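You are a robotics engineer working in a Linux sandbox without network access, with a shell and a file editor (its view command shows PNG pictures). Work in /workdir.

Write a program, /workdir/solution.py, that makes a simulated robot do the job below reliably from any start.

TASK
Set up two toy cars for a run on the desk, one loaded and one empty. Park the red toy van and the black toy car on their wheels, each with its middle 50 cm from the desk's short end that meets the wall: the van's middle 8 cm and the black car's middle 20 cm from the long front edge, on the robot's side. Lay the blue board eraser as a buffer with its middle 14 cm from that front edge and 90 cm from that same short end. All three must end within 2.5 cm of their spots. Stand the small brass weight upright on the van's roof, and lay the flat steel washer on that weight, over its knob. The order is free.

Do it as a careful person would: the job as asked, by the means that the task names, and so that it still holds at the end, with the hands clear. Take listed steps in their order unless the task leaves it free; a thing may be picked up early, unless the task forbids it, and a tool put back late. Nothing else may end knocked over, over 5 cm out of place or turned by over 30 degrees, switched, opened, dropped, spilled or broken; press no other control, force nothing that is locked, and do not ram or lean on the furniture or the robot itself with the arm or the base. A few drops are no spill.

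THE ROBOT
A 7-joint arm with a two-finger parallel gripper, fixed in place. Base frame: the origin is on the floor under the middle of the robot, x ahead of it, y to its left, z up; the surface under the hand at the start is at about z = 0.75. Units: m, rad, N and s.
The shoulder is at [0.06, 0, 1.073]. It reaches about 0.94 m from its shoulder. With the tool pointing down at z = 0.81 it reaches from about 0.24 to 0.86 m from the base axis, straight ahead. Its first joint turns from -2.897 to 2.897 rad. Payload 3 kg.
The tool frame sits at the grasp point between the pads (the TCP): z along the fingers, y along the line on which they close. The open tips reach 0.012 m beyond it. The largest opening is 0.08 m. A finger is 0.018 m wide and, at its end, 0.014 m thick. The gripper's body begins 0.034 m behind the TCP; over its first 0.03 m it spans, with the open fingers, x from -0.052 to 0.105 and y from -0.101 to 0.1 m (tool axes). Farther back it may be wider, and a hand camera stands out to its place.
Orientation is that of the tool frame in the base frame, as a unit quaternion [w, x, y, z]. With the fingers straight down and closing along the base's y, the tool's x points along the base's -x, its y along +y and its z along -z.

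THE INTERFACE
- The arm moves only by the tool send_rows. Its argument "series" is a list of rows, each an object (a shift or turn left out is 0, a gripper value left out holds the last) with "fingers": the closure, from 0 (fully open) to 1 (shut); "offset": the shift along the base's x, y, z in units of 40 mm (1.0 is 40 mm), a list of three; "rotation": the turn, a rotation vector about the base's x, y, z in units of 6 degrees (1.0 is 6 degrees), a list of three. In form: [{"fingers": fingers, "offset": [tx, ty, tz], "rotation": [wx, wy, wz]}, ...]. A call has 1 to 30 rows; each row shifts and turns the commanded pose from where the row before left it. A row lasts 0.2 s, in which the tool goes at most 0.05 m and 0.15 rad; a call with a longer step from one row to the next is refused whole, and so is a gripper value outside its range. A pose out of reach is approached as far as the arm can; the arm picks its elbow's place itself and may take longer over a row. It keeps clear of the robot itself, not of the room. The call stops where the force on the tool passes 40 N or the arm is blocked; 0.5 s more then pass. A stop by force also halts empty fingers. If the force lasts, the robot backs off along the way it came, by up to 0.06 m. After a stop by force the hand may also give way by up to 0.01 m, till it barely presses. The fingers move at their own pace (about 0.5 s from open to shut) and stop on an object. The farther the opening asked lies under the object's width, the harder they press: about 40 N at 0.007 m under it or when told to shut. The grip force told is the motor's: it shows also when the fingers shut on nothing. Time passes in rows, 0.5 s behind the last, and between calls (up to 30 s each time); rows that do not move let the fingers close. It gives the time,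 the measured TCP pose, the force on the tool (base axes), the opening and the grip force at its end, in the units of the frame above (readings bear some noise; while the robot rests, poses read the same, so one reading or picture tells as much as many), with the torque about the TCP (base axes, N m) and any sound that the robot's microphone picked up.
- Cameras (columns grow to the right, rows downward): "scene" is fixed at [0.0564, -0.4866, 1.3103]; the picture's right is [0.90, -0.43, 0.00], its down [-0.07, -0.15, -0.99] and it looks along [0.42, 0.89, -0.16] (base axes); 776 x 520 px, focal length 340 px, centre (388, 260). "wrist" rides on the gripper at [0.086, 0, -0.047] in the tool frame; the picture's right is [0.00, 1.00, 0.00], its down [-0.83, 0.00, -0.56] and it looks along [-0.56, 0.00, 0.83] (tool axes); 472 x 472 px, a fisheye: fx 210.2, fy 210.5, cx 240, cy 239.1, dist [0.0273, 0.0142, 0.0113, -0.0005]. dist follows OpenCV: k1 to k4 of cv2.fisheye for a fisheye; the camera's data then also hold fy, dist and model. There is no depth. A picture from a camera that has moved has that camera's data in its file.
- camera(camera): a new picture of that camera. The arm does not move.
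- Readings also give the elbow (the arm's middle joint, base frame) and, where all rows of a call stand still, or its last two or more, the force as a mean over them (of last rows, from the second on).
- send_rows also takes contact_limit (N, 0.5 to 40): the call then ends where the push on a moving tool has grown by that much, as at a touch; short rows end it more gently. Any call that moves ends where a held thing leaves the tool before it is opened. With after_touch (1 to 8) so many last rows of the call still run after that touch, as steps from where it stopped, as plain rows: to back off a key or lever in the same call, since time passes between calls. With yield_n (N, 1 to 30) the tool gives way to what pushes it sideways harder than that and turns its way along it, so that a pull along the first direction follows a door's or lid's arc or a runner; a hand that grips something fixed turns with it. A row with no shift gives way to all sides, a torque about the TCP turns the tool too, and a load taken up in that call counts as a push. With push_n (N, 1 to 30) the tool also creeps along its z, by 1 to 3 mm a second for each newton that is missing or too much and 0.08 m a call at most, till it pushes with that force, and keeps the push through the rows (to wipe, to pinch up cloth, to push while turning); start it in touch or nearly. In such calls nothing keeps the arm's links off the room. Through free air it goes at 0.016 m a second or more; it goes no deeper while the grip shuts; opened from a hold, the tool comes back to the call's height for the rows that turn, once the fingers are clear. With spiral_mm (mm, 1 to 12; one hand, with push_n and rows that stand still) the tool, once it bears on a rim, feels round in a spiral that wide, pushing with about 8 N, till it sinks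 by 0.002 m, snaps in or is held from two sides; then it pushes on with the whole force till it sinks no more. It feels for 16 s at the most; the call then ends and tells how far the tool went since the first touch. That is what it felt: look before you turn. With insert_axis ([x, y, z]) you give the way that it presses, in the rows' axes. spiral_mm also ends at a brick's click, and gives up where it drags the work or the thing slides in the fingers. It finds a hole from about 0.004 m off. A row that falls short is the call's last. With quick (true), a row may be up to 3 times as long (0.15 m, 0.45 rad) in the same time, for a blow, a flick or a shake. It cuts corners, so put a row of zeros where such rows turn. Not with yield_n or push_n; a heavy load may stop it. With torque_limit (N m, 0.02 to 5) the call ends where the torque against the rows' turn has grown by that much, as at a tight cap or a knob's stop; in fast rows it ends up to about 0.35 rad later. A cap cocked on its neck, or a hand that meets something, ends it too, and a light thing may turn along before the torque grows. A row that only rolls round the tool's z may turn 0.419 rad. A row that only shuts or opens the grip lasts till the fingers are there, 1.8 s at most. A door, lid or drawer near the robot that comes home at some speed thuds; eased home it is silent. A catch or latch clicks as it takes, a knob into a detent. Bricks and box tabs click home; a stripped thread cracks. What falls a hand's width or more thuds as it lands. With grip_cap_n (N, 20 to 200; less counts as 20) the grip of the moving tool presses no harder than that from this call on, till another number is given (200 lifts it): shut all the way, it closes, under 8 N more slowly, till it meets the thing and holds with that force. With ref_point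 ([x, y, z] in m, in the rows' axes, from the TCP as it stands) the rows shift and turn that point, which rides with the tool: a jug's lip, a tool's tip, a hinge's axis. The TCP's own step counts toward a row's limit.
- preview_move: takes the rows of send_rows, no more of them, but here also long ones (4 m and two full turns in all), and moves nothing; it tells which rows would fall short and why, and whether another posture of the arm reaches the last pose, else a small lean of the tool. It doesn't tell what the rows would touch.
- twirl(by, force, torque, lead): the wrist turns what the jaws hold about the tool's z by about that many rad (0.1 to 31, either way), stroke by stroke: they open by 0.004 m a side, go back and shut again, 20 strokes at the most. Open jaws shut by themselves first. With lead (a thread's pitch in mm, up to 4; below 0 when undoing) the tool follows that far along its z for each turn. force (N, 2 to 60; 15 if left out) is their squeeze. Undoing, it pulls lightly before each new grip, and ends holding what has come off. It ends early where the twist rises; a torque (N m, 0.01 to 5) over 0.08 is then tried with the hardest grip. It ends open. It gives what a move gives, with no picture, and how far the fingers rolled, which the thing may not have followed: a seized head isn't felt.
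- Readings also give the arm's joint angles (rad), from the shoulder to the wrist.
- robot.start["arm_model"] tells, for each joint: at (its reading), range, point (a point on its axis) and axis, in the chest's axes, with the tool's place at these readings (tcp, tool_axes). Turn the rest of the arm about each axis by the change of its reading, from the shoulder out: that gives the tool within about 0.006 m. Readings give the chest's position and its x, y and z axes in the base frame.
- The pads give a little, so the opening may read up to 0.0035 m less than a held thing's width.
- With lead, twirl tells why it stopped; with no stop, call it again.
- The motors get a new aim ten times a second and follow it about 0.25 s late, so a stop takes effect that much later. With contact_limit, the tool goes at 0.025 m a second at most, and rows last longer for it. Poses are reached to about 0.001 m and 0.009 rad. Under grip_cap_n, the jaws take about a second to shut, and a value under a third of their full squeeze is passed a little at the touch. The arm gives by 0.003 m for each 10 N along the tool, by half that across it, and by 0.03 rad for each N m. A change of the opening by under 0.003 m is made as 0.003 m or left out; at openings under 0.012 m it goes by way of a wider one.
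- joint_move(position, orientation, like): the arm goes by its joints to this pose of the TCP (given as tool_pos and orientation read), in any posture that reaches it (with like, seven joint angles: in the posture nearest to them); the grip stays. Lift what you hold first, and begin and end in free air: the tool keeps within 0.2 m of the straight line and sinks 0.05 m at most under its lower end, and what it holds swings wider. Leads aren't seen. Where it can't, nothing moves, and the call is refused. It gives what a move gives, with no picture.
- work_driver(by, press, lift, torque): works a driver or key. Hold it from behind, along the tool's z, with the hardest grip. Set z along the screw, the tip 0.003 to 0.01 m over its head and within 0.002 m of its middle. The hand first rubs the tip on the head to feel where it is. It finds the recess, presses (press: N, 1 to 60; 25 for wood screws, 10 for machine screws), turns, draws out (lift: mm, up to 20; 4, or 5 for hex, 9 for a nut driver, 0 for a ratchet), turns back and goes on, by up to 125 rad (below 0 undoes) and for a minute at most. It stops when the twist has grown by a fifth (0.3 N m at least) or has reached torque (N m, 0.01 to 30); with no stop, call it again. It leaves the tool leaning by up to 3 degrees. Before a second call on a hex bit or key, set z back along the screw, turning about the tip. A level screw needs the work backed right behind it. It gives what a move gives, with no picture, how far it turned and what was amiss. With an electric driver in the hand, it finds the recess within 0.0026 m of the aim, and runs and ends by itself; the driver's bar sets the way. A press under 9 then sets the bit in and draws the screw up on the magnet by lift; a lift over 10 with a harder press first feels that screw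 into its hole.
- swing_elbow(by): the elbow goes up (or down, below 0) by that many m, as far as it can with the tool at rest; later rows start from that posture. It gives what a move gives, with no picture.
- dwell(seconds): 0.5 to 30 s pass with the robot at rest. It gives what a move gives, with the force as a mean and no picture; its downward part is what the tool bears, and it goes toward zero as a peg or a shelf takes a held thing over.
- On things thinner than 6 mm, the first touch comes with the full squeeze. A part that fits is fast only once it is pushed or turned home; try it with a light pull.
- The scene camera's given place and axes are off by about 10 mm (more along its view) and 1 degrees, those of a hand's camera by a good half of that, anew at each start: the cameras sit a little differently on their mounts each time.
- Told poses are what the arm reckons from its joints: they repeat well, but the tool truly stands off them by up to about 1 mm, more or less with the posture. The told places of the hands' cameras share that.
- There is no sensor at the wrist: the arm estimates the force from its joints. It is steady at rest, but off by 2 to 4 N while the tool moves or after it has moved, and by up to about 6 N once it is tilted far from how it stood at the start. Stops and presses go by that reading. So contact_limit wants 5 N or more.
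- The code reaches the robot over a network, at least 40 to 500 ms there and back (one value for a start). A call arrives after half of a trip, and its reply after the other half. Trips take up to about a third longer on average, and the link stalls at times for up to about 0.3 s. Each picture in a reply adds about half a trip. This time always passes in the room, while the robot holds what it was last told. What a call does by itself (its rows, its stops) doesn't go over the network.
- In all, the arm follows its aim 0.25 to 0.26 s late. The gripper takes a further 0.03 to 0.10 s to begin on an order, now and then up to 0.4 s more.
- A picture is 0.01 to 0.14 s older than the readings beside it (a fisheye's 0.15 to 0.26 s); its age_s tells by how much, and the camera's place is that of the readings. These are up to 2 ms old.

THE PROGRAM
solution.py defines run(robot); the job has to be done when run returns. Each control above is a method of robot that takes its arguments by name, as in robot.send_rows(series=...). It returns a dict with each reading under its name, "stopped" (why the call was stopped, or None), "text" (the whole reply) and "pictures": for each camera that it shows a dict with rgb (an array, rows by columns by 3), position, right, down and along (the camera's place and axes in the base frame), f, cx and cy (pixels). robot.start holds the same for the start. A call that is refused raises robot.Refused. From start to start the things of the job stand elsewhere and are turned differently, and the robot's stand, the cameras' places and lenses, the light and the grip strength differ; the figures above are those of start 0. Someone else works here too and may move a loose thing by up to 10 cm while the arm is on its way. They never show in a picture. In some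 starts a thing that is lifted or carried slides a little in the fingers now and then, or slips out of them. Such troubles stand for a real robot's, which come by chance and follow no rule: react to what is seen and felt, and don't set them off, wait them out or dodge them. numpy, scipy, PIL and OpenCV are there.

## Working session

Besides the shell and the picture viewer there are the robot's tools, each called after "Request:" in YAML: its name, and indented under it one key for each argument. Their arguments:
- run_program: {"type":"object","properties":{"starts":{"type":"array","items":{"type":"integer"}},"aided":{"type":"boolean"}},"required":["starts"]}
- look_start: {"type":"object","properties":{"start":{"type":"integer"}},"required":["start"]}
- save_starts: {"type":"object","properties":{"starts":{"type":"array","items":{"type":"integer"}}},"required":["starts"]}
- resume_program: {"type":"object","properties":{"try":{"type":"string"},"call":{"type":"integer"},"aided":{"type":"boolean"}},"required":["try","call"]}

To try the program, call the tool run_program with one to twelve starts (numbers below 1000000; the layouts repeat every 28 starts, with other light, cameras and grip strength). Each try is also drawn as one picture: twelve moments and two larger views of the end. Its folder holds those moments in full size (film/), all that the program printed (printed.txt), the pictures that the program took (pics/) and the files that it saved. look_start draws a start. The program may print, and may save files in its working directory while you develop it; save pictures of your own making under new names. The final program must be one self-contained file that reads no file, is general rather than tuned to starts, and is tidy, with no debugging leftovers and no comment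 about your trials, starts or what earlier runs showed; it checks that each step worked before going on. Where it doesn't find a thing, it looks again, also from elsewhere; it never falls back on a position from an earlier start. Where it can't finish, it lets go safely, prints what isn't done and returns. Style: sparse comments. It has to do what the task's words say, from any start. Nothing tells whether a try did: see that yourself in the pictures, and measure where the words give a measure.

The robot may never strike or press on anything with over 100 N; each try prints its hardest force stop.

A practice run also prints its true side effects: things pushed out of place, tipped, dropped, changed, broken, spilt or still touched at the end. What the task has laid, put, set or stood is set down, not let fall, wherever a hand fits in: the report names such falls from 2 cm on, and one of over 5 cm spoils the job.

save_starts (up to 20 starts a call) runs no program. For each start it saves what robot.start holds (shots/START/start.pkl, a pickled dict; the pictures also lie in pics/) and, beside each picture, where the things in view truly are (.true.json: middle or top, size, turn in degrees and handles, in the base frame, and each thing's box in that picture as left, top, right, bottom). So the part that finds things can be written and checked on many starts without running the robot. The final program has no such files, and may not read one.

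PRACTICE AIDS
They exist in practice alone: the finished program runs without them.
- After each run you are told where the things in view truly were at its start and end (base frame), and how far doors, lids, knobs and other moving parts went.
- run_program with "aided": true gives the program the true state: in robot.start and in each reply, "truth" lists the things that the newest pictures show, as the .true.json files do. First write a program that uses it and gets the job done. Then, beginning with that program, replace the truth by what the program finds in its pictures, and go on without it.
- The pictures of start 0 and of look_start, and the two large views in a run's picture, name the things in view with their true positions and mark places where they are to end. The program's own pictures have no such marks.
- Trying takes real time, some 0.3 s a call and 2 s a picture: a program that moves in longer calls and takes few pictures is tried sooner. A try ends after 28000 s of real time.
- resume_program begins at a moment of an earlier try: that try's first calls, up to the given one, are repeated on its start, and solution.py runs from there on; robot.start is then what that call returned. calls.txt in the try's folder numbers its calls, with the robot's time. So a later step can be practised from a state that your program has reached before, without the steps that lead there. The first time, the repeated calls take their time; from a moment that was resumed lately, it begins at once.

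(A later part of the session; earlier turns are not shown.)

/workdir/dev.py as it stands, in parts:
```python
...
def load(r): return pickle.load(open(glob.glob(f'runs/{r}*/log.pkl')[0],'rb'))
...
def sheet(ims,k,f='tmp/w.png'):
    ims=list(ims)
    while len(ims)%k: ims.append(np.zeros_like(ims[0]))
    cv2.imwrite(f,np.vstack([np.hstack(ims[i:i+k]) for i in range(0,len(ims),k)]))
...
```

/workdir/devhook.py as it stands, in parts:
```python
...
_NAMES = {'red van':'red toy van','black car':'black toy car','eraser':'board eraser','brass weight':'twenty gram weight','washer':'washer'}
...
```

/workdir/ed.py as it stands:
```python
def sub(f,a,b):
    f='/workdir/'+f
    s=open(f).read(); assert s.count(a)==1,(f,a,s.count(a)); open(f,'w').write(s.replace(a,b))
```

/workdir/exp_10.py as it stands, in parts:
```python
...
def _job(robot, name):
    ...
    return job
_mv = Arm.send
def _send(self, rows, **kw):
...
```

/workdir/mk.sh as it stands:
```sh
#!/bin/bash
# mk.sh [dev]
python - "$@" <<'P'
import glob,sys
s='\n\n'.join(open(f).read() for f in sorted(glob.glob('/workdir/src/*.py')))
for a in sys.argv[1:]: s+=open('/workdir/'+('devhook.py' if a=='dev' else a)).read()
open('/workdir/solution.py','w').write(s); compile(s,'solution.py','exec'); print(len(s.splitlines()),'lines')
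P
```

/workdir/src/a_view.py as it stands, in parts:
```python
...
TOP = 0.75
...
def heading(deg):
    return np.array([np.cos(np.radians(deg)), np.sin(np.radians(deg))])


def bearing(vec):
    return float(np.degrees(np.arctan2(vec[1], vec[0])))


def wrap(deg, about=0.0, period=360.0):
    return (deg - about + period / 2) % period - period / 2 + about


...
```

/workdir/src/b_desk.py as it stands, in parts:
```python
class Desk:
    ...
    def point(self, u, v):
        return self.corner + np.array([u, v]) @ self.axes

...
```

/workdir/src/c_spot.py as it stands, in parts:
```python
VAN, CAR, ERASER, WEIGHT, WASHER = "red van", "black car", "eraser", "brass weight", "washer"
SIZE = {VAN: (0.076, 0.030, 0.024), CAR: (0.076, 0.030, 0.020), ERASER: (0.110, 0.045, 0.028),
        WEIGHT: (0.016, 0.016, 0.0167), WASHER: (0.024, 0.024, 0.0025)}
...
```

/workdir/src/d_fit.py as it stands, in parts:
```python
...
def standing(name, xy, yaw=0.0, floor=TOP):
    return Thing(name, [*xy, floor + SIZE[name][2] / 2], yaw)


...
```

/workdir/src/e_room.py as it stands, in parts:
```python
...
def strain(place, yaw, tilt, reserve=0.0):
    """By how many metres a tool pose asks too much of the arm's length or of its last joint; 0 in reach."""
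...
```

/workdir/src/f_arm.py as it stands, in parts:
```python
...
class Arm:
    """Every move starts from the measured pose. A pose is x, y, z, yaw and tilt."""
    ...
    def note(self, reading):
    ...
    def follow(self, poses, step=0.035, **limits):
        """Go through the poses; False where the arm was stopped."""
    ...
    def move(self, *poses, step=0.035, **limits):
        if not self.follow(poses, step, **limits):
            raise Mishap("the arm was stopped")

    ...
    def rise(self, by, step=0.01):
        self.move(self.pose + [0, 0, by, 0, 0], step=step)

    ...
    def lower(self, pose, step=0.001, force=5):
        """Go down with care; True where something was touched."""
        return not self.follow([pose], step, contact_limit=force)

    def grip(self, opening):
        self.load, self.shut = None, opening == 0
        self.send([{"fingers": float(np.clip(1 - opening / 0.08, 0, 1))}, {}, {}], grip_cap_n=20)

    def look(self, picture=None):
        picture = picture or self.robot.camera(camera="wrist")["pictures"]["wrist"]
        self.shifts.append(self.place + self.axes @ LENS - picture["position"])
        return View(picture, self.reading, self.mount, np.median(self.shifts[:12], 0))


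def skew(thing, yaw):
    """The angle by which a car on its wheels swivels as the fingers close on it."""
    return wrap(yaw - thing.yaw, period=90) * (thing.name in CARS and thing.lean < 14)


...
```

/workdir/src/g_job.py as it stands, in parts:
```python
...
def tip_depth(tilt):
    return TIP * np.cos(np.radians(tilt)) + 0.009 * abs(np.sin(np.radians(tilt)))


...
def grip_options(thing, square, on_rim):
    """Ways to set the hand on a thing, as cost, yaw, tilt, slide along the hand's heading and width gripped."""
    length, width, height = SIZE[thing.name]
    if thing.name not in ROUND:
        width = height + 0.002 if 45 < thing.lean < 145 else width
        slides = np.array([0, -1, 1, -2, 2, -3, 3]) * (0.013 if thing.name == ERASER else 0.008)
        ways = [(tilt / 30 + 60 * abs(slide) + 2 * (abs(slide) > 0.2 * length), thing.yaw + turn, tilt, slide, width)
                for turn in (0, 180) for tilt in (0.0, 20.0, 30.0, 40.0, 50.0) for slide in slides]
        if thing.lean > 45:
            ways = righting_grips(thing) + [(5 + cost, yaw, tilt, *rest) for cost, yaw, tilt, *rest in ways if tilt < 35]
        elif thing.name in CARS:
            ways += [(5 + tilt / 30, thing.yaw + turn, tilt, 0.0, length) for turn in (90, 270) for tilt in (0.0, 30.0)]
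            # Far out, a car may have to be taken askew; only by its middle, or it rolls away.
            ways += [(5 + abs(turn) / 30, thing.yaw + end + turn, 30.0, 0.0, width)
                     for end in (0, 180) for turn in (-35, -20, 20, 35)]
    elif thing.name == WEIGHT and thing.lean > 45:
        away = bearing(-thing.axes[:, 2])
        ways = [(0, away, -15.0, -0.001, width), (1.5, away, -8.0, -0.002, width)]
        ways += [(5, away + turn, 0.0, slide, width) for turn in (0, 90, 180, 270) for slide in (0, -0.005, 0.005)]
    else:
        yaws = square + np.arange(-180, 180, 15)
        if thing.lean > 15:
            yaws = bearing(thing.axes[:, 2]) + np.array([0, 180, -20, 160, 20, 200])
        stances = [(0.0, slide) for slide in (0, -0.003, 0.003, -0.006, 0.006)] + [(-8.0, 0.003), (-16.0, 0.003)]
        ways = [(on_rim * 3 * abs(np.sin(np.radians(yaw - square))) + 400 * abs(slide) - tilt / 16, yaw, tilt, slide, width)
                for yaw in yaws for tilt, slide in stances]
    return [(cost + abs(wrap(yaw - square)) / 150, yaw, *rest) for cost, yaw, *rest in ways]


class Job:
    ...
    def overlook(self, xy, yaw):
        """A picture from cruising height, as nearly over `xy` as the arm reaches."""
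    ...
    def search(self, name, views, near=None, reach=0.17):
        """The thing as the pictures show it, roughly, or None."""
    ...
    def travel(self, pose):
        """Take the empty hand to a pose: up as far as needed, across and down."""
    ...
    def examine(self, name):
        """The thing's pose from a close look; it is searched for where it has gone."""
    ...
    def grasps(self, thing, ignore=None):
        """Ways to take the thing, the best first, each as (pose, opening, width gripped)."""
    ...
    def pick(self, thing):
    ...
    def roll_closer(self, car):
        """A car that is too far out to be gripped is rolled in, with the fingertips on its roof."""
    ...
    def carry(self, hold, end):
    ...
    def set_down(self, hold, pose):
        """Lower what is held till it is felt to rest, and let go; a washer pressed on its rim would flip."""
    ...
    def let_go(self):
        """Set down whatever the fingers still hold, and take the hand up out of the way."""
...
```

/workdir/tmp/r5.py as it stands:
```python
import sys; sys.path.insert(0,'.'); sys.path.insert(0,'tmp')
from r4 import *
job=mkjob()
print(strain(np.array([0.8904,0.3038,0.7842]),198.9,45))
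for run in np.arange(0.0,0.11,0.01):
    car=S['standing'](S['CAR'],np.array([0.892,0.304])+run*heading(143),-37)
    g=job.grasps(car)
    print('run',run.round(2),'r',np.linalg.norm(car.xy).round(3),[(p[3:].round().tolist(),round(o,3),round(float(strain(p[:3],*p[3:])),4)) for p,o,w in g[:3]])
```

Request:
resume_program:
  try: "049_start70029"
  call: 136
  aided: true

```text
start 70029: the program ran to its end; ended at 416 s after 68 calls; force stops 0; side effects: none; picture: runs/054_start70029/film.png
truly, at the start (base frame, m): red toy van middle [0.559, 0.163, 0.764], turned 45.0 degrees; oak desk middle [0.787, 0.384, 0.375], turned 45.0 degrees; black toy car middle [0.827, 0.353, 0.762], turned -17.0 degrees; board eraser middle [0.39, 0.348, 0.764], turned 45.0 degrees; twenty gram weight middle [0.585, 0.378, 0.758], turned -83.0 degrees; washer middle [0.58, 0.106, 0.751], turned -51.0 degrees; microphone mute key middle [0.575, 0.511, 0.925], slid to -0.0 (shut 0.0, open 0.002); microphone head middle [0.575, 0.511, 0.87], turned to -0.0 degrees (shut 0.0, open 35.0); kit leaflet middle [0.478, 0.633, 0.751], its own corners [[0.489, 0.543, 0.75], [0.567, 0.614, 0.751], [0.468, 0.724, 0.75], [0.39, 0.653, 0.75]], 100% lying open; desk microphone middle [0.575, 0.511, 0.8], turned 45.0 degrees
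truly, at the end (base frame, m): red toy van middle [0.284, 0.468, 0.764], turned -46.0 degrees; oak desk middle [0.787, 0.384, 0.375], turned 45.0 degrees; black toy car middle [0.368, 0.552, 0.762], turned -46.0 degrees; board eraser middle [0.609, 0.224, 0.764], turned 45.0 degrees; twenty gram weight middle [0.585, 0.378, 0.758], turned -83.0 degrees; washer middle [0.58, 0.106, 0.751], turned -51.0 degrees; black car front left wheel middle [0.391, 0.542, 0.756], turned to 428.0 degrees (shut 0.0, open 360.0); black car front right wheel middle [0.377, 0.528, 0.756], turned to 529.2 degrees (shut 0.0, open 360.0); red van rear left wheel middle [0.276, 0.491, 0.756], turned to -4.5 degrees (shut 0.0, open 360.0); red van front left wheel middle [0.308, 0.458, 0.756], turned to 30.8 degrees (shut 0.0, open 360.0); kit leaflet middle [0.478, 0.633, 0.751], its own corners [[0.489, 0.543, 0.75], [0.567, 0.614, 0.751], [0.468, 0.724, 0.75], [0.39, 0.653, 0.75]], 100% lying open; phone home key middle [0.468, 0.751, 0.761], slid to -0.0 (shut 0.0, open 0.002); open bead bag middle [0.335, 0.853, 0.759]; pen middle [0.524, 0.781, 0.765], turned 48.0 degrees; microphone head middle [0.575, 0.511, 0.87], turned to -0.0 degrees (shut 0.0, open 35.0); microphone mute key middle [0.575, 0.511, 0.925], slid to -0.0 (shut 0.0, open 0.002)
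truly, parts that move: microphone mute key slides from 0 (shut) to 2 (open) mm: -0 at the start, -0 to -0 on the way, -0 at the end; microphone head turns from 0 (shut) to 35 (open) degrees: -0 at the start, -0 to -0 on the way, -0 at the end; monitor screen turns from 0 (shut) to 15 (open) degrees: -0 at the start, -0 to -0 on the way, -0 at the end; red van front left wheel turns from 0 (shut) to 360 (open) degrees: 30.8 at the start, 30.8 to 30.8 on the way, 30.8 at the end; monitor power key slides from 0 (shut) to 2 (open) mm: -0 at the start, -0 to -0 on the way, -0 at the end; stopwatch reset key slides from 0 (shut) to 2 (open) mm: -0 at the start, -0 to -0 on the way, -0 at the end; stopwatch start-stop key slides from 0 (shut) to 2 (open) mm: -0 at the start, -0 to -0 on the way, -0 at the end; black car rear right wheel turns from 0 (shut) to 360 (open) degrees: 161.6 at the start, -148.4 to 163 on the way, -148.4 at the end
done {'black car'} t416 calls 68 pics 11 cpu 7
```

```bash
cd /workdir && cut -c1-220 runs/054_start70029/out.txt | head -60
```

```text
  #14-22 t309 p6 sight black car -> black car(0.8906 0.3039 0.7600 y-37 l0 s0.72)[err [-1.4 -0.1 -2. ] y-0 tl0] |  w0.0799 
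      roll [0.8014, 0.2912, 0.9751, 8.0245, 0.2365] [2.4, 0.3, 1.2] 0.59
      roll [0.5197, 0.1821, 0.9749, 141.4026, 20.9918] [1.9, -0.1, 0.7] 2.47
      roll [0.5205, 0.1798, 0.9751, 198.5664, 30.0561] [2.7, -2.3, 0.3] 2.695
      roll [0.8903, 0.3034, 0.9752, 198.8448, 44.9714] [-0.6, -1.8, 0.8] 1.166
      roll [0.8904, 0.3031, 0.7967, 198.8448, 44.9714] [1.8, -1.1, 1.4] 0.902
      roll [0.8898, 0.304, 0.797, 198.8448, 44.9714] [0.0, -1.4, 0.3] 0.906
      roll [0.8913, 0.304, 0.7905, 198.723, 44.9352] [-0.1, -2.2, 0.5] 0.864
      touch#30 [] z34.1 [0.7, -1.2, 3.7]
      roll [0.8913, 0.3038, 0.7841, 198.723, 44.9352] [0.7, -1.2, 3.7] 0.84
      roll [0.8913, 0.3038, 0.7841, 198.8706, 44.9454] [0.8, -1.1, 5.2] 0.838
      roll [0.8665, 0.3223, 0.7841, 198.8319, 45.2239] [2.6, -2.9, 4.9] 1.028
      roll [0.8666, 0.3223, 0.7841, 198.8319, 45.2239] [2.5, -2.8, 4.8] 1.028
      roll [0.8669, 0.3223, 0.8244, 198.881, 45.0931] [-0.4, -2.1, 0.2] 1.126
      roll [0.8669, 0.3223, 0.8243, 198.881, 45.0931] [-0.5, -2.1, 0.2] 1.126
  #38-38 t347 p7 sight black car -> black car(0.8646 0.3234 0.7600 y-37 l0 s0.70)[err [-1.4 -0.6 -2. ] y1 tl0] |  w0.0796 
  ## [0.866, 0.324, 0.762] -38.0 0 0.9246253295254245
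  #46-46 t366 p9 sight black car -> black car(0.8646 0.3235 0.7600 y-38 l0 s0.70)[err [-1.4 -0.5 -2. ] y0 tl0] |  w0.0796 
  #46-54 t378 p10 pick black car -> [0.0004 0.     0.0092] | [  0.8597   0.3242   0.7678 177.364   29.7878] w0.0292 18N
      route (1.01 0.39 h12 y177) (1.03 0.31 h9 y132) (0.97 0.22 h9 y132) (0.85 0.22 h9 y132) (0.73 0.17 h9 y132) (0.61 0.17 h9 y132) (0.50 0.20 h9 y135) maxlift 12 n0
  #54-59 t402 p10 carry black car -> None | [  0.368    0.5551   0.7848 134.5427  30.0713] w0.0288 19N
      touch#61 ['set_down'] z20.4 [1.8, 0.2, 2.6]
  #61-65 t412 p10 release black car -> None | [  0.3663   0.5539   0.805  135.0687  29.7722] w0.0797 
  #68-68 t416 p11 sight black car -> black car(0.3671 0.5518 0.7600 y-46 l0 s0.73)[err [-0.9 -0.2 -2. ] y0 tl0] |  w0.0797 
  ## [0.368, 0.552, 0.762] -46.0 0 0.6634214346853741
done {'black car'}
```

```bash
cd /workdir && python - <<'E'
s=open('exp_10.py').read()
a=s.index('_mv = Arm.send')
s=s[:a]+'''
def _truth(tag):
    T = _spy.T[_NAMES[CAR]]; xy = np.array(T['centre'][:2])
    print('  ##', tag, T['centre'], 'off %.0f' % wrap(bearing(xy) - T['yaw'], period=180), 'tilt', T['tilt'], 'r %.3f' % np.linalg.norm(xy))
def _get(job):
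    for k in range(5):
        try:
            car = job.examine(CAR); _truth('try')
            if job.grasps(car): return job.pick(car)
            job.roll_closer(car)
        except Mishap as e: print('  ## mishap', e); job.let_go()
def _stage(job, hold, off, far, side):
    arm = job.arm; yaw = side + 180 - off
    for r in np.arange(0.93, 0.7, -0.005):
        pose = hold.pose(r * heading(side), TOP, yaw, arm.tilt)
        if strain(pose[:3], *pose[3:]) == 0: break
    job.carry(hold, pose); job.set_down(hold, pose)
    car = job.examine(CAR); way = heading(wrap(car.yaw, bearing(car.xy), 180))
    run = next(d for d in np.arange(0, 0.2, 0.002) if np.linalg.norm(car.xy + d * way) > far)
    pose = np.r_[car.xy - 0.015 * way, TOP + SIZE[CAR][2] + tip_depth(45), bearing(car.xy) + 180, 45]
    job.travel(pose + [0, 0, 0.012, 0, 0]); arm.grip(0); arm.lower(pose - [0, 0, 0.01, 0, 0], 0.0007); arm.rise(-0.001)
    arm.move(arm.pose + np.r_[run * way, 0, 0, 0], step=0.003); job.note(standing(CAR, car.xy + run * way, car.yaw)); job.let_go()
    job.overlook(job.desk.point(0.9, 0.14), job.desk.yaw + 90)
def run(robot):
    job = _job(robot, '051_start70029')
    for off, far, side in [(15, 0.962, 13), (35, 0.952, 15), (47, 0.92, 16), (48, 0.955, 16), (60, 0.93, 16), (68, 0.90, 16), (-20, 0.955, 11), (75, 0.905, 16)]:
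        hold = _get(job)
        if not hold: print('gave up'); break
        print('  ## STAGE', off, far)
        try: _stage(job, hold, off, far, side)
        except Mishap as e: print('  ## staging', e); job.let_go()
    print('last', bool(_get(job))); job.let_go()
'''
open('exp_11.py','w').write(s)
E
./mk.sh exp_11.py dev
```

```text
1569 lines
```

Request:
resume_program:
  try: "049_start70029"
  call: 136
  aided: true

```text
start 70029: the program ran to its end; ended at 900 s after 422 calls; force stops 0; side effects: none; picture: runs/055_start70029/film.png
truly, at the start (base frame, m): red toy van middle [0.559, 0.163, 0.764], turned 45.0 degrees; oak desk middle [0.787, 0.384, 0.375], turned 45.0 degrees; black toy car middle [0.827, 0.353, 0.762], turned -17.0 degrees; board eraser middle [0.39, 0.348, 0.764], turned 45.0 degrees; twenty gram weight middle [0.585, 0.378, 0.758], turned -83.0 degrees; washer middle [0.58, 0.106, 0.751], turned -51.0 degrees; microphone mute key middle [0.575, 0.511, 0.925], slid to -0.0 (shut 0.0, open 0.002); microphone head middle [0.575, 0.511, 0.87], turned to -0.0 degrees (shut 0.0, open 35.0); kit leaflet middle [0.478, 0.633, 0.751], its own corners [[0.489, 0.543, 0.75], [0.567, 0.614, 0.751], [0.468, 0.724, 0.75], [0.39, 0.653, 0.75]], 100% lying open; desk microphone middle [0.575, 0.511, 0.8], turned 45.0 degrees
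truly, at the end (base frame, m): red toy van middle [0.284, 0.468, 0.764], turned -46.0 degrees; oak desk middle [0.787, 0.384, 0.375], turned 45.0 degrees; board eraser middle [0.609, 0.224, 0.764], turned 45.0 degrees; twenty gram weight middle [0.585, 0.378, 0.758], turned -83.0 degrees; washer middle [0.58, 0.106, 0.751], turned -51.0 degrees; microphone mute key middle [0.575, 0.511, 0.925], slid to -0.0 (shut 0.0, open 0.002); microphone head middle [0.575, 0.511, 0.87], turned to -0.0 degrees (shut 0.0, open 35.0); blue toy car middle [0.685, 0.42, 0.762], turned -56.0 degrees; portable drive middle [0.742, 0.335, 0.761], turned 124.0 degrees; desk microphone middle [0.575, 0.511, 0.8], turned 45.0 degrees; white bottle cap middle [0.69, 0.548, 0.76], turned 45.0 degrees; microphone cord middle [0.653, 0.645, 0.781]; paper scrap middle [0.698, 0.627, 0.751], its own corners [[0.679, 0.596, 0.751], [0.734, 0.622, 0.751], [0.717, 0.658, 0.751], [0.662, 0.632, 0.75]], 100% lying open; thread bobbin middle [0.835, 0.552, 0.759], turned 45.0 degrees; kit leaflet middle [0.478, 0.633, 0.751], its own corners [[0.489, 0.543, 0.75], [0.567, 0.614, 0.751], [0.468, 0.724, 0.75], [0.39, 0.653, 0.75]], 100% lying open; clear wrapper middle [0.943, 0.399, 0.75], its own corners [[0.965, 0.352, 0.75], [0.995, 0.404, 0.75], [0.921, 0.446, 0.75], [0.891, 0.394, 0.75]], 100% lying open
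truly, parts that move: microphone mute key slides from 0 (shut) to 2 (open) mm: -0 at the start, -0 to -0 on the way, -0 at the end; microphone head turns from 0 (shut) to 35 (open) degrees: -0 at the start, -0 to -0 on the way, -0 at the end; monitor screen turns from 0 (shut) to 15 (open) degrees: -0 at the start, -0 to -0 on the way, -0 at the end; red van front left wheel turns from 0 (shut) to 360 (open) degrees: 30.8 at the start, 30.8 to 30.8 on the way, 30.8 at the end; monitor power key slides from 0 (shut) to 2 (open) mm: -0 at the start, -0 to -0 on the way, -0 at the end; stopwatch reset key slides from 0 (shut) to 2 (open) mm: -0 at the start, -0 to -0 on the way, -0 at the end; stopwatch start-stop key slides from 0 (shut) to 2 (open) mm: -0 at the start, -0 to -0 on the way, -0 at the end; blue car front left wheel turns from 0 (shut) to 360 (open) degrees: 2.1 at the start, 2.1 to 2.1 on the way, 2.1 at the end
gave up / last False t900 calls 422 pics 118 cpu 22
```

```bash
cd /workdir && grep -v "route\|release\|touch#\|sight\|carry.*None" runs/055_start70029/out.txt | cut -c1-200 | head -90
```

```text
  ## try [0.892, 0.304, 0.762] off 56 tilt 0 r 0.942
  ## try [0.867, 0.323, 0.762] off 58 tilt 0 r 0.925
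  #24-31 t324 p5 pick black car -> [-0.0017 -0.      0.0103] | [  0.862    0.3222   0.7697 177.6874  30.6347] w0.0281 19N
  ## STAGE 15 0.962
      stop#32 stopped in row 3: the held thing left the tool; the commanded pose is now the measured one [0.8614, 0.3226, 0.7815] [0.4, -0.8, -0.2] 0.0092
  #31-32 carry black car RAISED Mishap('it slipped from the fingers')
  ## staging it slipped from the fingers
  #38-38 t332 p6 search black car -> None |  w0.0799 
  #44-44 t343 p8 search black car -> None |  w0.0799 
  #80-80 t396 p19 search black car -> None |  w0.0799 
  #38-80 find black car RAISED Mishap('the black car was not found')
  ## mishap the black car was not found
  #117-117 t450 p30 search black car -> None |  w0.0799 
  #82-117 find black car RAISED Mishap('the black car was not found')
  ## mishap the black car was not found
  #153-153 t504 p41 search black car -> None |  w0.0799 
  #119-153 find black car RAISED Mishap('the black car was not found')
  ## mishap the black car was not found
  #190-190 t559 p52 search black car -> None |  w0.0799 
  #155-190 find black car RAISED Mishap('the black car was not found')
  ## mishap the black car was not found
  #228-228 t615 p63 search black car -> None |  w0.0799 
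  #192-228 find black car RAISED Mishap('the black car was not found')
  ## mishap the black car was not found
gave up
  #268-268 t673 p74 search black car -> None |  w0.0799 
  #230-268 find black car RAISED Mishap('the black car was not found')
  ## mishap the black car was not found
  #304-304 t726 p85 search black car -> None |  w0.0799 
  #270-304 find black car RAISED Mishap('the black car was not found')
  ## mishap the black car was not found
  #340-340 t780 p96 search black car -> None |  w0.0799 
  #306-340 find black car RAISED Mishap('the black car was not found')
  ## mishap the black car was not found
  #379-379 t837 p107 search black car -> None |  w0.0799 
  #342-379 find black car RAISED Mishap('the black car was not found')
  ## mishap the black car was not found
  #418-418 t894 p118 search black car -> None |  w0.0799 
  #381-418 find black car RAISED Mishap('the black car was not found')
  ## mishap the black car was not found
last False
```

```bash
cd /workdir && python - <<'E'
from dev import *
D=pickle.load(open('runs/055_start70029/dev.pkl','rb'))
ims=[]
for e in D['log'][3:11]:
    print(e['call'],e['tag'],[(t['centre'],t['yaw'],t['tilt']) for t in e['truth'] if t['name']=='black toy car'])
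    im=np.ascontiguousarray(e['pic']['rgb'][:,:,::-1]); cv2.putText(im,str(e['call']),(5,20),0,0.7,(0,255,0),2); ims.append(cv2.resize(im,(400,400)))
sheet(ims,4)
print([(e['call'],t['centre'],t['yaw'],t['tilt']) for e in D['log'][11:25] for t in e['truth'] if t['name']=='black toy car'])
E
```

```text
24 examine [([0.867, 0.323, 0.762], -38.0, 0)]
27 pick [([0.867, 0.323, 0.762], -38.0, 0)]
38 examine [([1.03, 0.313, 0.762], 1.0, 0)]
41 examine/find [([1.03, 0.313, 0.762], 1.0, 0)]
44 examine/find [([1.03, 0.313, 0.762], 1.0, 0)]
47 examine/find/survey [([1.03, 0.313, 0.762], 1.0, 0)]
50 examine/find/survey [([1.03, 0.313, 0.762], 1.0, 0)]
54 examine/find/survey [([1.03, 0.313, 0.762], 1.0, 0)]
[(57, [1.03, 0.313, 0.762], 1.0, 0), (60, [1.03, 0.313, 0.762], 1.0, 0), (63, [1.03, 0.313, 0.762], 1.0, 0), (66, [1.03, 0.313, 0.762], 1.0, 0), (69, [1.03, 0.313, 0.762], 1.0, 0), (72, [1.03, 0.313, 0.762], 1.0, 0), (76, [1.03, 0.313, 0.762], 1.0, 0), (80, [1.03, 0.313, 0.762], 1.0, 0), (85, [1.03, 0.313, 0.762], 1.0, 0), (88, [1.03, 0.313, 0.762], 1.0, 0), (91, [1.03, 0.313, 0.762], 1.0, 0), (94, [1.03, 0.313, 0.762], 1.0, 0), (98, [1.03, 0.313, 0.762], 1.0, 0), (101, [1.03, 0.313, 0.762], 1.0, 0)]
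```

View /workdir/tmp/w.png

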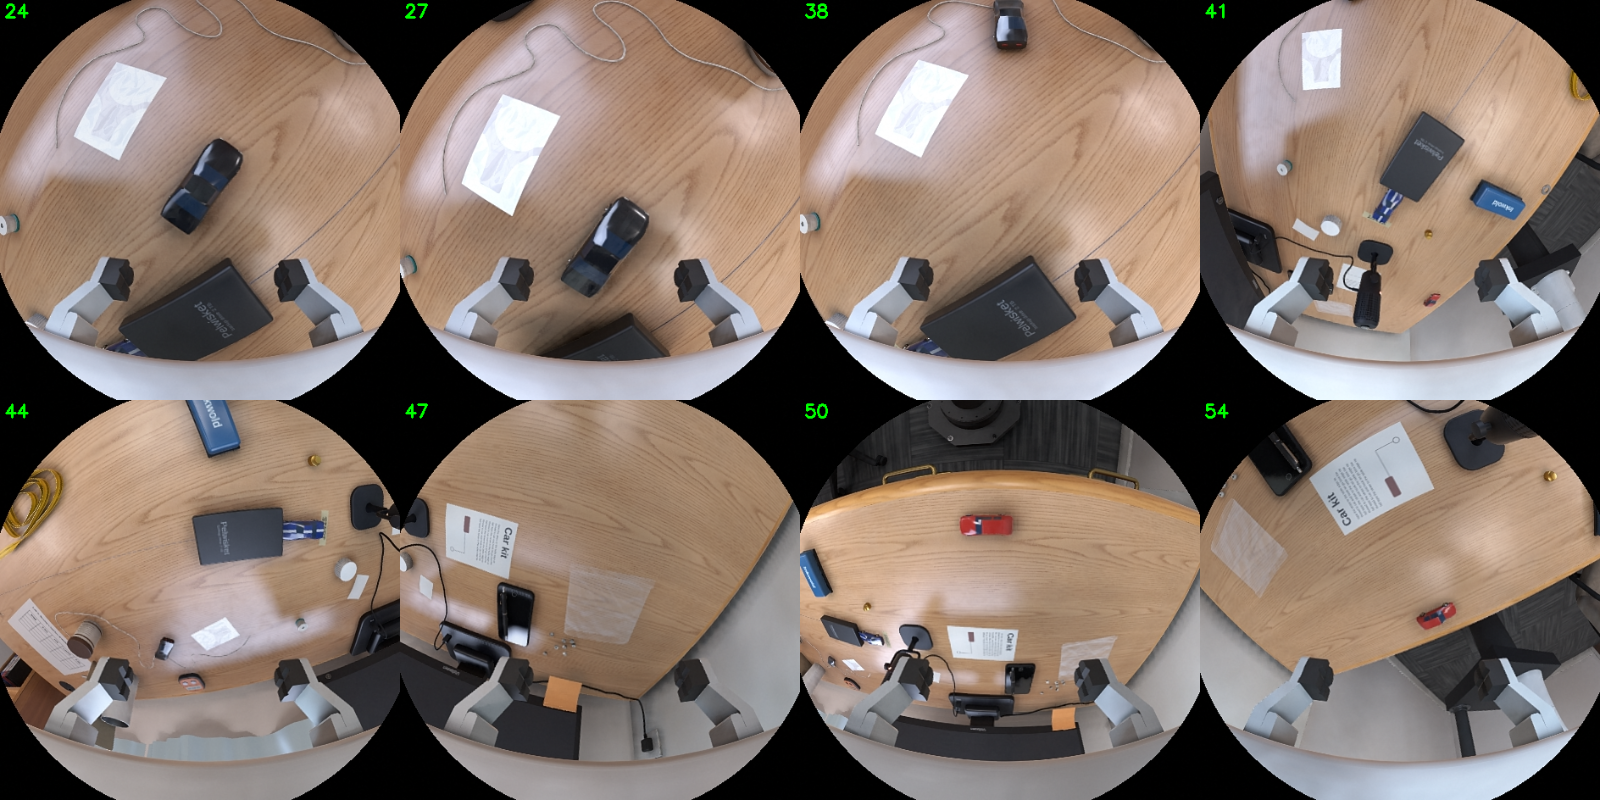

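```bash
cd /workdir && cat > tmp/s1.py <<'E'
import sys; sys.path.insert(0,'.')
from dev import *
import re
for d in sorted(glob.glob('runs/*')):
    if not os.path.exists(d+'/out.txt') or not os.path.exists(d+'/dev.pkl'): continue
    L=open(d+'/out.txt').read().splitlines()
    ev=[]
    for i,l in enumerate(L):
        m=re.match(r'\s+stop#(\d+) (.*left the tool.*?) \[(.*?)\] \[.*?\] ([\d.]+)',l)
        if m:
            w=next((x for x in L[i:i+4] if 'RAISED' in x),'')
            n='black toy car' if 'black car' in w else 'red toy van' if 'red van' in w else None
            if n:
                pk=next((x for x in L[i::-1] if ' pick ' in x and '|' in x),'')
                pose=[float(x) for x in pk.split('| [')[1].split(']')[0].split()] if pk else [0]*5
                ev.append((int(m[1]),n,np.array(eval('['+m[3]+']')),float(m[4]),pose,re.search(r'row (\d+)',m[2])[1]))
    if not ev: continue
    D=pickle.load(open(d+'/dev.pkl','rb'))
    for c,n,p,w,pose,row in ev:
        e=next((t for e in D['log'] if e['call']>c for t in e['truth'] if t['name']==n),None)
        if e: 
            dd=np.array(e['centre'][:2])-p[:2]
            print(d[5:],n[:3],'call',c,'row',row,'tilt %.0f'%pose[4],'lift %.0f'%((p[2]-pose[2])*1000),'at',p[:2],'w',w,'moved %.0f mm'%(np.linalg.norm(dd)*1000),'dir %.0f'%np.degrees(np.arctan2(dd[1],dd[0])),'yaw',e['yaw'],'lean',e['tilt'])
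E
python tmp/s1.py
```

```text
011_start0 bla call 99 row 14 tilt 20 lift 15 at [0.64 0.18] w 0.0 moved 31 mm dir 169 yaw -39.0 lean 0
013_start0 bla call 153 row 15 tilt 20 lift 12 at [0.37 0.48] w 0.0 moved 20 mm dir 141 yaw -26.0 lean 0
013_start5 bla call 138 row 10 tilt 20 lift 13 at [0.68 0.21] w 0.0 moved 29 mm dir 139 yaw -14.0 lean 0
014_start15 bla call 207 row 19 tilt -0 lift 13 at [0.81 0.14] w 0.0 moved 34 mm dir 160 yaw -52.0 lean 0
030_start33203 bla call 122 row 15 tilt -25 lift -3 at [0.68 0.08] w 0.0512 moved 34 mm dir -114 yaw -43.0 lean 167
031_start16811 bla call 121 row 5 tilt -25 lift 23 at [0.22 0.58] w 0.059 moved 3 mm dir 31 yaw -37.0 lean 167
037_start16811 bla call 171 row 18 tilt 30 lift 16 at [0.66 0.3 ] w 0.0114 moved 43 mm dir 151 yaw -42.0 lean 0
037_start16811 bla call 203 row 7 tilt -0 lift 18 at [0.59 0.34] w 0.0119 moved 3 mm dir -117 yaw -45.0 lean 0
037_start29053 bla call 104 row 7 tilt -15 lift 17 at [0.79 0.34] w 0.0517 moved 18 mm dir 96 yaw 73.0 lean 0
037_start29053 bla call 392 row 6 tilt -0 lift 17 at [0.35 0.5 ] w 0.0122 moved 7 mm dir 92 yaw 131.0 lean 0
055_start70029 bla call 32 row 3 tilt 31 lift 12 at [0.86 0.32] w 0.0092 moved 169 mm dir -3 yaw 1.0 lean 0
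```

```bash
cd /workdir && head -3 runs/055_start70029/calls.txt; sed -n 160,172p runs/055_start70029/calls.txt; cat > exp_12.py <<'E'


def run(robot):
    arm = Arm(robot)
    def car():
        c = robot.camera(camera='wrist')
        return [(t['centre'], t['yaw'], t['tilt']) for t in c.get('truth', []) if t['name'] == 'black toy car']
    print(arm.pose, arm.opening, arm.reading['finger_force'])
    r = robot.send_rows(series=[{'fingers': 1 - (arm.opening - 0.003) / 0.08}, {}, {}], grip_cap_n=20); arm.note(r)
    print(arm.opening, r['finger_force'], r['stopped'], car())
    for pose, step in ((arm.pose + [0, 0, 0.017, 0, 0], 0.006), (arm.pose + [0, -0.1, 0.017, -20, 0], 0.01)):
        ok = arm.follow([pose], step)
        print(arm.pose, arm.opening, arm.reading['finger_force'], arm.reading['stopped'], car())
        if not ok: break
    robot.dwell(seconds=4); print(car())
E
./mk.sh exp_12.py
```

```text
1 1.3 s send_rows
2 6.2 s send_rows
3 6.3 s camera
160 312.7 s camera
161 315.1 s send_rows
162 316.1 s send_rows
163 316.2 s camera
164 317.4 s send_rows
165 318.8 s send_rows
166 320.8 s send_rows
167 323.9 s send_rows
168 325.1 s send_rows
169 326.2 s send_rows
170 328.0 s send_rows
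171 329.6 s send_rows
172 331.0 s send_rows
1449 lines
```

Request:
resume_program:
  try: "055_start70029"
  call: 167
  aided: true

```text
start 70029: the program ran to its end; ended at 331 s after 6 calls; force stops 0; side effects: none; picture: runs/056_start70029/film.png
truly, at the start (base frame, m): red toy van middle [0.559, 0.163, 0.764], turned 45.0 degrees; oak desk middle [0.787, 0.384, 0.375], turned 45.0 degrees; black toy car middle [0.827, 0.353, 0.762], turned -17.0 degrees; board eraser middle [0.39, 0.348, 0.764], turned 45.0 degrees; twenty gram weight middle [0.585, 0.378, 0.758], turned -83.0 degrees; washer middle [0.58, 0.106, 0.751], turned -51.0 degrees; microphone mute key middle [0.575, 0.511, 0.925], slid to -0.0 (shut 0.0, open 0.002); microphone head middle [0.575, 0.511, 0.87], turned to -0.0 degrees (shut 0.0, open 35.0); kit leaflet middle [0.478, 0.633, 0.751], its own corners [[0.489, 0.543, 0.75], [0.567, 0.614, 0.751], [0.468, 0.724, 0.75], [0.39, 0.653, 0.75]], 100% lying open; desk microphone middle [0.575, 0.511, 0.8], turned 45.0 degrees
truly, at the end (base frame, m): red toy van middle [0.284, 0.468, 0.764], turned -46.0 degrees; oak desk middle [0.787, 0.384, 0.375], turned 45.0 degrees; black toy car middle [1.112, 0.286, 0.762], turned -7.0 degrees; board eraser middle [0.609, 0.224, 0.764], turned 45.0 degrees; twenty gram weight middle [0.585, 0.378, 0.758], turned -83.0 degrees; washer middle [0.58, 0.106, 0.751], turned -51.0 degrees; clear wrapper middle [0.943, 0.399, 0.75], its own corners [[0.965, 0.352, 0.75], [0.995, 0.404, 0.75], [0.921, 0.446, 0.75], [0.891, 0.394, 0.75]], 100% lying open; portable drive middle [0.742, 0.335, 0.761], turned 124.0 degrees; white string middle [1.052, 0.263, 0.751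]; blue toy car middle [0.685, 0.42, 0.762], turned -56.0 degrees; thread bobbin middle [0.835, 0.552, 0.759], turned 45.0 degrees; clay tub middle [1.056, 0.136, 0.783], turned 45.0 degrees; stopwatch middle [1.133, 0.425, 0.758], turned -45.0 degrees; desk microphone middle [0.575, 0.511, 0.8], turned 45.0 degrees; microphone head middle [0.575, 0.511, 0.87], turned to -0.0 degrees (shut 0.0, open 35.0); microphone mute key middle [0.575, 0.511, 0.925], slid to -0.0 (shut 0.0, open 0.002)
truly, parts that move: microphone mute key slides from 0 (shut) to 2 (open) mm: -0 at the start, -0 to -0 on the way, -0 at the end; microphone head turns from 0 (shut) to 35 (open) degrees: -0 at the start, -0 to -0 on the way, -0 at the end; monitor screen turns from 0 (shut) to 15 (open) degrees: -0 at the start, -0 to -0 on the way, -0 at the end; monitor power key slides from 0 (shut) to 2 (open) mm: -0 at the start, -0 to -0 on the way, -0 at the end; black car front left wheel turns from 0 (shut) to 360 (open) degrees: 836.2 at the start, 836.2 to 2889.5 on the way, 2889.5 at the end
[  0.862        0.3222       0.7697     177.68735143  30.63470703] 0.0281 18.8
0.0281 19.2 None [([0.901, 0.316, 0.762], -12.0, 2)]
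[  0.8614       0.3219       0.7806     177.74763795  30.15800781] 0.0263 0.1 stopped in row 3: the held thing left the tool; the commanded pose is now the measured one [([1.038, 0.296, 0.762], -7.0, 0)]
[([1.112, 0.286, 0.762], -7.0, 0)]
```

```bash
cd /workdir && python - <<'E'
from ed import sub
sub('src/g_job.py','''            # Far out, a car may have to be taken askew; only by its middle, or it rolls away.
            ways += [(5 + abs(turn) / 30, thing.yaw + end + turn, 30.0, 0.0, width)
                     for end in (0, 180) for turn in (-35, -20, 20, 35)]
''','''            # Far out, a car may have to be taken a little askew; only by its middle, or it rolls away.
            ways += [(7.9, thing.yaw + turn, 30.0, -0.002, width) for turn in (-20, 20, 160, 200)]
''')
s=open('exp_11.py').read()
s=s.replace("            if job.grasps(car): return job.pick(car)\n","""            if job.grasps(car):
                hold = job.pick(car); job.arm.look(); T = _spy.T[_NAMES[CAR]]
                print('  ## picked skew %.0f' % skew(car, job.arm.yaw), 'true middle', np.round((T['centre'] - job.arm.place) @ job.arm.axes * 1000, 1), 'yaw', wrap(T['yaw'] - job.arm.yaw, period=180))
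                return hold
""").replace("except Mishap as e: print('  ## mishap', e); job.let_go()\n","""except Mishap as e:
            print('  ## mishap', e); job.let_go()
            if 'not found' in str(e) or 'no way' in str(e): return
""")
open('exp_11.py','w').write(s)
E
python tmp/r5.py; ./mk.sh exp_11.py dev
```

```text
0.0
run 0.0 r 0.942 []
run 0.01 r 0.937 []
run 0.02 r 0.931 []
run 0.03 r 0.926 []
run 0.04 r 0.921 []
run 0.05 r 0.915 [([163.0, 30.0], np.float64(0.067), 0.0021), ([163.0, 30.0], np.float64(0.059), 0.0021)]
run 0.06 r 0.91 [([163.0, 30.0], np.float64(0.067), 0.0), ([163.0, 30.0], np.float64(0.059), 0.0)]
run 0.07 r 0.905 [([163.0, 30.0], np.float64(0.067), 0.0), ([163.0, 30.0], np.float64(0.059), 0.0)]
run 0.08 r 0.9 []
run 0.09 r 0.895 []
run 0.1 r 0.89 []
1573 lines
```

Request:
resume_program:
  try: "049_start70029"
  call: 136
  aided: true

```text
start 70029: the program ran to its end; ended at 915 s after 353 calls; force stops 0; side effects: none; picture: runs/057_start70029/film.png
truly, at the start (base frame, m): red toy van middle [0.559, 0.163, 0.764], turned 45.0 degrees; oak desk middle [0.787, 0.384, 0.375], turned 45.0 degrees; black toy car middle [0.827, 0.353, 0.762], turned -17.0 degrees; board eraser middle [0.39, 0.348, 0.764], turned 45.0 degrees; twenty gram weight middle [0.585, 0.378, 0.758], turned -83.0 degrees; washer middle [0.58, 0.106, 0.751], turned -51.0 degrees; microphone mute key middle [0.575, 0.511, 0.925], slid to -0.0 (shut 0.0, open 0.002); microphone head middle [0.575, 0.511, 0.87], turned to -0.0 degrees (shut 0.0, open 35.0); kit leaflet middle [0.478, 0.633, 0.751], its own corners [[0.489, 0.543, 0.75], [0.567, 0.614, 0.751], [0.468, 0.724, 0.75], [0.39, 0.653, 0.75]], 100% lying open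; desk microphone middle [0.575, 0.511, 0.8], turned 45.0 degrees
truly, at the end (base frame, m): red toy van middle [0.284, 0.468, 0.764], turned -46.0 degrees; oak desk middle [0.787, 0.384, 0.375], turned 45.0 degrees; black toy car middle [0.944, 0.328, 0.762], turned -128.0 degrees; board eraser middle [0.609, 0.224, 0.764], turned 45.0 degrees; twenty gram weight middle [0.585, 0.378, 0.758], turned -83.0 degrees; washer middle [0.58, 0.106, 0.751], turned -51.0 degrees; clear wrapper middle [0.943, 0.399, 0.75], its own corners [[0.965, 0.352, 0.75], [0.995, 0.404, 0.75], [0.921, 0.446, 0.75], [0.891, 0.394, 0.75]], 100% lying open; portable drive middle [0.74, 0.335, 0.761], turned 124.0 degrees; white string middle [1.037, 0.265, 0.751]; clay tub lid middle [1.056, 0.136, 0.814], turned 45.0 degrees; blue toy car middle [0.684, 0.42, 0.762], turned -56.0 degrees; clay tub middle [1.056, 0.136, 0.783], turned 45.0 degrees; thread bobbin middle [0.835, 0.552, 0.759], turned 45.0 degrees; stopwatch reset key middle [1.112, 0.421, 0.768], slid to -0.0 (shut 0.0, open 0.002); stopwatch start-stop key middle [1.129, 0.404, 0.768], slid to -0.0 (shut 0.0, open 0.002); stopwatch middle [1.133, 0.425, 0.758], turned -45.0 degrees
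truly, parts that move: microphone mute key slides from 0 (shut) to 2 (open) mm: -0 at the start, -0 to -0 on the way, -0 at the end; microphone head turns from 0 (shut) to 35 (open) degrees: -0 at the start, -0 to -0 on the way, -0 at the end; monitor screen turns from 0 (shut) to 15 (open) degrees: -0 at the start, -0 to -0 on the way, -0 at the end; red van front left wheel turns from 0 (shut) to 360 (open) degrees: 30.8 at the start, 30.8 to 30.8 on the way, 30.8 at the end; monitor power key slides from 0 (shut) to 2 (open) mm: -0 at the start, -0 to -0 on the way, -0 at the end; stopwatch reset key slides from 0 (shut) to 2 (open) mm: -0 at the start, -0 to -0 on the way, -0 at the end; stopwatch start-stop key slides from 0 (shut) to 2 (open) mm: -0 at the start, -0 to -0 on the way, -0 at the end; blue car front left wheel turns from 0 (shut) to 360 (open) degrees: 2.1 at the start, 2.1 to 2.1 on the way, 2.1 at the end
last False t915 calls 353 pics 57 cpu 27
```

```bash
cd /workdir && grep -v "route\|release\|touch#\|sight\|carry.*None" runs/057_start70029/out.txt | cut -c1-200 | head -90
```

```text
  ## try [0.892, 0.304, 0.762] off 56 tilt 0 r 0.942
  ## try [0.843, 0.34, 0.762] off 60 tilt 0 r 0.909
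  #24-32 t327 p5 pick black car -> [-0.002  -0.      0.0078] | [  0.8398   0.3399   0.7678 162.2961  30.0808] w0.0301 19N
  ## picked skew 20 true middle [15.9 -1.8 15.9] yaw 4.703886344785019
  ## STAGE 15 0.962
  #43-43 t346 p7 search black car -> black car(0.9205 0.2090 0.7600 y-0 l0 s0.67)[err [-1.5  0.  -2. ] y-3 tl0] |  w0.0799 
  ## try [0.941, 0.21, 0.762] off 11 tilt 0 r 0.964
  #59-68 t398 p10 pick black car -> [0.0094 0.     0.0221] | [  0.9169   0.2087   0.767  182.8796  50.045 ] w0.0299 19N
  ## picked skew 0 true middle [12.3 -0.1 22.5] yaw -0.8795515532535205
  ## STAGE 35 0.952
  ## try [0.926, 0.23, 0.762] off 35 tilt 0 r 0.954
  #95-102 t463 p15 pick black car -> [ 0.0144 -0.      0.0286] | [  0.8949   0.2406   0.7675 159.0588  49.6812] w0.0286 19N
  ## picked skew 0 true middle [17.3 -0.3 28.9] yaw 0.9412119244539099
  ## STAGE 47 0.92
  #113-113 t477 p17 search black car -> black car(0.8570 0.2770 0.7600 y-30 l0 s0.69)[err [ 1. -2. -2.] y-1 tl0] |  w0.0797 
  ## try [0.882, 0.264, 0.762] off 46 tilt 0 r 0.921
  #132-139 t529 p21 pick black car -> [-0.007   0.      0.0039] | [  0.8821   0.263    0.7679 150.8811  49.5639] w0.0292 19N
  ## picked skew -0 true middle [-6.2 -0.4  3.4] yaw -0.8811148133358984
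  ## STAGE 48 0.955
  ## try [0.929, 0.221, 0.762] off 45 tilt 0 r 0.955
  ## try [0.885, 0.248, 0.762] off 48 tilt 0 r 0.919
  #180-187 t623 p27 pick black car -> [-0.0024  0.      0.0107] | [  0.8788   0.2514   0.7687 147.5873  50.1315] w0.0292 19N
  ## picked skew 0 true middle [-0.3  0.4 10.1] yaw 0.41268725140949414
  ## STAGE 60 0.93
  ## try [0.925, 0.078, 0.762] off 72 tilt 1 r 0.928
  #217-228 t704 p32 pick black car -> [0.0001 0.     0.0093] | [  0.9196   0.0767   0.768  202.2059  30.0017] w0.0752 18N
  ## picked skew -0 true middle [ 2.1 -0.1  8.1] yaw 89.79407124666807
  ## STAGE 68 0.9
      stop#230 stopped in row 4: the held thing left the tool; the commanded pose is now the measured one [0.9202, 0.0764, 0.7856] [-1.7, -1.0, -1.2] 0.0626
  #229-230 carry black car RAISED Mishap('it slipped from the fingers')
  ## staging it slipped from the fingers
  #238-238 t715 p34 search black car -> black car(0.9274 0.0584 0.7600 y112 l0 s0.73)[err [-3.6  1.4 -2. ] y-180 tl0] |  w0.0797 
  ## try [0.931, 0.057, 0.762] off 72 tilt 0 r 0.933
  #238-245 t725 p35 pick black car -> [0.0001 0.     0.0088] | [  0.9254   0.056    0.7676 200.8305  29.9871] w0.0752 19N
  ## picked skew -0 true middle [ 1.5 -0.2  7.4] yaw -89.8305349118317
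  ## STAGE -20 0.955
  ## try [0.949, 0.11, 0.762] off 65 tilt 0 r 0.955
  ## try [0.901, 0.183, 0.762] off 70 tilt 0 r 0.919
  #285-292 t822 p41 pick black car -> [-0.0008 -0.      0.0088] | [  0.8972   0.1805   0.768  211.0495  30.2481] w0.0752 18N
  ## picked skew 0 true middle [ 0.9 -0.2  7.5] yaw 89.95049716190346
  ## STAGE 75 0.905
      stop#295 stopped in row 20: the held thing left the tool; the commanded pose is now the measured on [0.8455, 0.221, 0.7847] [2.4, -0.4, -1.3] 0.0549
  #293-295 carry black car RAISED Mishap('it slipped from the fingers')
  ## staging it slipped from the fingers
  #303-303 t838 p43 search black car -> None |  w0.0797 
  #309-309 t850 p45 search black car -> None |  w0.0797 
  #345-345 t902 p56 search black car -> black car(0.9339 0.3182 0.7600 y52 l0 s0.37)[err [-10.1  -9.8  -2. ] y-180 tl0] |  w0.0797 
  #303-345 t902 p56 find black car -> None |  w0.0797 
  ## try [0.944, 0.328, 0.762] off -33 tilt 0 r 0.999
  ## mishap there is no way to take the black car
last False
```

```bash
cd /workdir && cat > exp_12.py <<'E'


def run(robot):
    arm = Arm(robot)
    def car():
        c = robot.camera(camera='wrist')
        return [(t['centre'], t['yaw'], t['tilt']) for t in c.get('truth', []) if t['name'] == 'black toy car']
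    print(arm.pose, arm.opening, arm.reading['finger_force'])
    if LIMITED:
        r = robot.send_rows(series=[{'fingers': 1 - (arm.opening - 0.003) / 0.08}, {}, {}], grip_cap_n=20); arm.note(r)
        print(arm.opening, r['finger_force'], r['stopped'], car())
    p = arm.pose
    for pose, step in ((p + [0, 0, 0.018, 0, 0], 0.006), (p + [0.032, -0.08, 0.018, 0, 0], 0.008), (p + [0, -0.14, 0.018, -30, 0], 0.008), (p + [-0.1, -0.15, 0.018, -30, 0], 0.008)):
        ok = arm.follow([pose], step)
        print(arm.pose, arm.opening, arm.reading['finger_force'], arm.reading['stopped'], car())
        if not ok: break
    robot.dwell(seconds=4); print(car())
LIMITED = True
E
./mk.sh exp_12.py
```

```text
1451 lines
```

Request:
resume_program:
  try: "049_start70029"
  call: 114
  aided: true

```text
start 70029: the program ran to its end; ended at 240 s after 8 calls; force stops 0; side effects: none; picture: runs/058_start70029/film.png
truly, at the start (base frame, m): red toy van middle [0.559, 0.163, 0.764], turned 45.0 degrees; oak desk middle [0.787, 0.384, 0.375], turned 45.0 degrees; black toy car middle [0.827, 0.353, 0.762], turned -17.0 degrees; board eraser middle [0.39, 0.348, 0.764], turned 45.0 degrees; twenty gram weight middle [0.585, 0.378, 0.758], turned -83.0 degrees; washer middle [0.58, 0.106, 0.751], turned -51.0 degrees; microphone mute key middle [0.575, 0.511, 0.925], slid to -0.0 (shut 0.0, open 0.002); microphone head middle [0.575, 0.511, 0.87], turned to -0.0 degrees (shut 0.0, open 35.0); kit leaflet middle [0.478, 0.633, 0.751], its own corners [[0.489, 0.543, 0.75], [0.567, 0.614, 0.751], [0.468, 0.724, 0.75], [0.39, 0.653, 0.75]], 100% lying open; desk microphone middle [0.575, 0.511, 0.8], turned 45.0 degrees
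truly, at the end (base frame, m): red toy van middle [0.284, 0.468, 0.764], turned -46.0 degrees; oak desk middle [0.787, 0.384, 0.375], turned 45.0 degrees; black toy car middle [0.878, 0.288, 0.762], turned -20.0 degrees; board eraser middle [0.609, 0.224, 0.764], turned 45.0 degrees; twenty gram weight middle [0.585, 0.378, 0.758], turned -83.0 degrees; washer middle [0.58, 0.106, 0.751], turned -51.0 degrees; black car front right wheel middle [0.897, 0.271, 0.756], turned to 555.0 degrees (shut 0.0, open 360.0); clear wrapper middle [0.943, 0.399, 0.75], its own corners [[0.965, 0.352, 0.75], [0.995, 0.404, 0.75], [0.921, 0.446, 0.75], [0.891, 0.394, 0.75]], 100% lying open; portable drive middle [0.742, 0.335, 0.761], turned 124.0 degrees; white string middle [1.037, 0.265, 0.751]; clay tub middle [1.056, 0.136, 0.783], turned 45.0 degrees; blue toy car middle [0.685, 0.42, 0.762], turned -56.0 degrees; stopwatch middle [1.133, 0.425, 0.758], turned -45.0 degrees; soft measuring tape middle [0.847, -0.062, 0.757], its own corners [[0.821, -0.083, 0.751], [1.049, -0.266, 0.75], [1.062, -0.257, 0.75], [0.82, -0.083, 0.767]], 57% lying open; thread middle [1.008, -0.051, 0.748]; desk microphone middle [0.575, 0.511, 0.8], turned 45.0 degrees
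truly, parts that move: microphone mute key slides from 0 (shut) to 2 (open) mm: -0 at the start, -0 to -0 on the way, -0 at the end; microphone head turns from 0 (shut) to 35 (open) degrees: -0 at the start, -0 to -0 on the way, -0 at the end; top left desk drawer slides from 0 (shut) to 400 (open) mm: 0 at the start, 0 to 0 on the way, 0 at the end; monitor screen turns from 0 (shut) to 15 (open) degrees: -0 at the start, -0 to -0 on the way, -0 at the end; top right desk drawer slides from 0 (shut) to 400 (open) mm: 0 at the start, 0 to 0 on the way, 0 at the end; middle right desk drawer slides from 0 (shut) to 400 (open) mm: 0 at the start, 0 to 0 on the way, 0 at the end; black car front left wheel turns from 0 (shut) to 360 (open) degrees: -2.4 at the start, -2.4 to 466 on the way, 466 at the end; black car front right wheel turns from 0 (shut) to 360 (open) degrees: 471 at the start, 471 to 555 on the way, 555 at the end
[  0.8446       0.3464       0.7681     162.18995005  29.89393897] 0.0299 19.0
0.0299 19.4 None [([0.826, 0.353, 0.762], -19.0, 0)]
[  0.845        0.3466       0.7862     162.33815688  29.92521622] 0.0299 19.9 None [([0.827, 0.353, 0.78], -19.0, 0)]
[  0.8735       0.2753       0.7865     162.44752508  29.92952299] 0.0257 0.0 stopped in row 10: the held thing left the tool; the commanded pose is now the measured one [([0.87, 0.291, 0.762], -20.0, 0)]
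[([0.878, 0.288, 0.762], -20.0, 0)]
```

```bash
cd /workdir && sed -i 's/^LIMITED = True/LIMITED = False/' exp_12.py && ./mk.sh exp_12.py
```

```text
1451 lines
```

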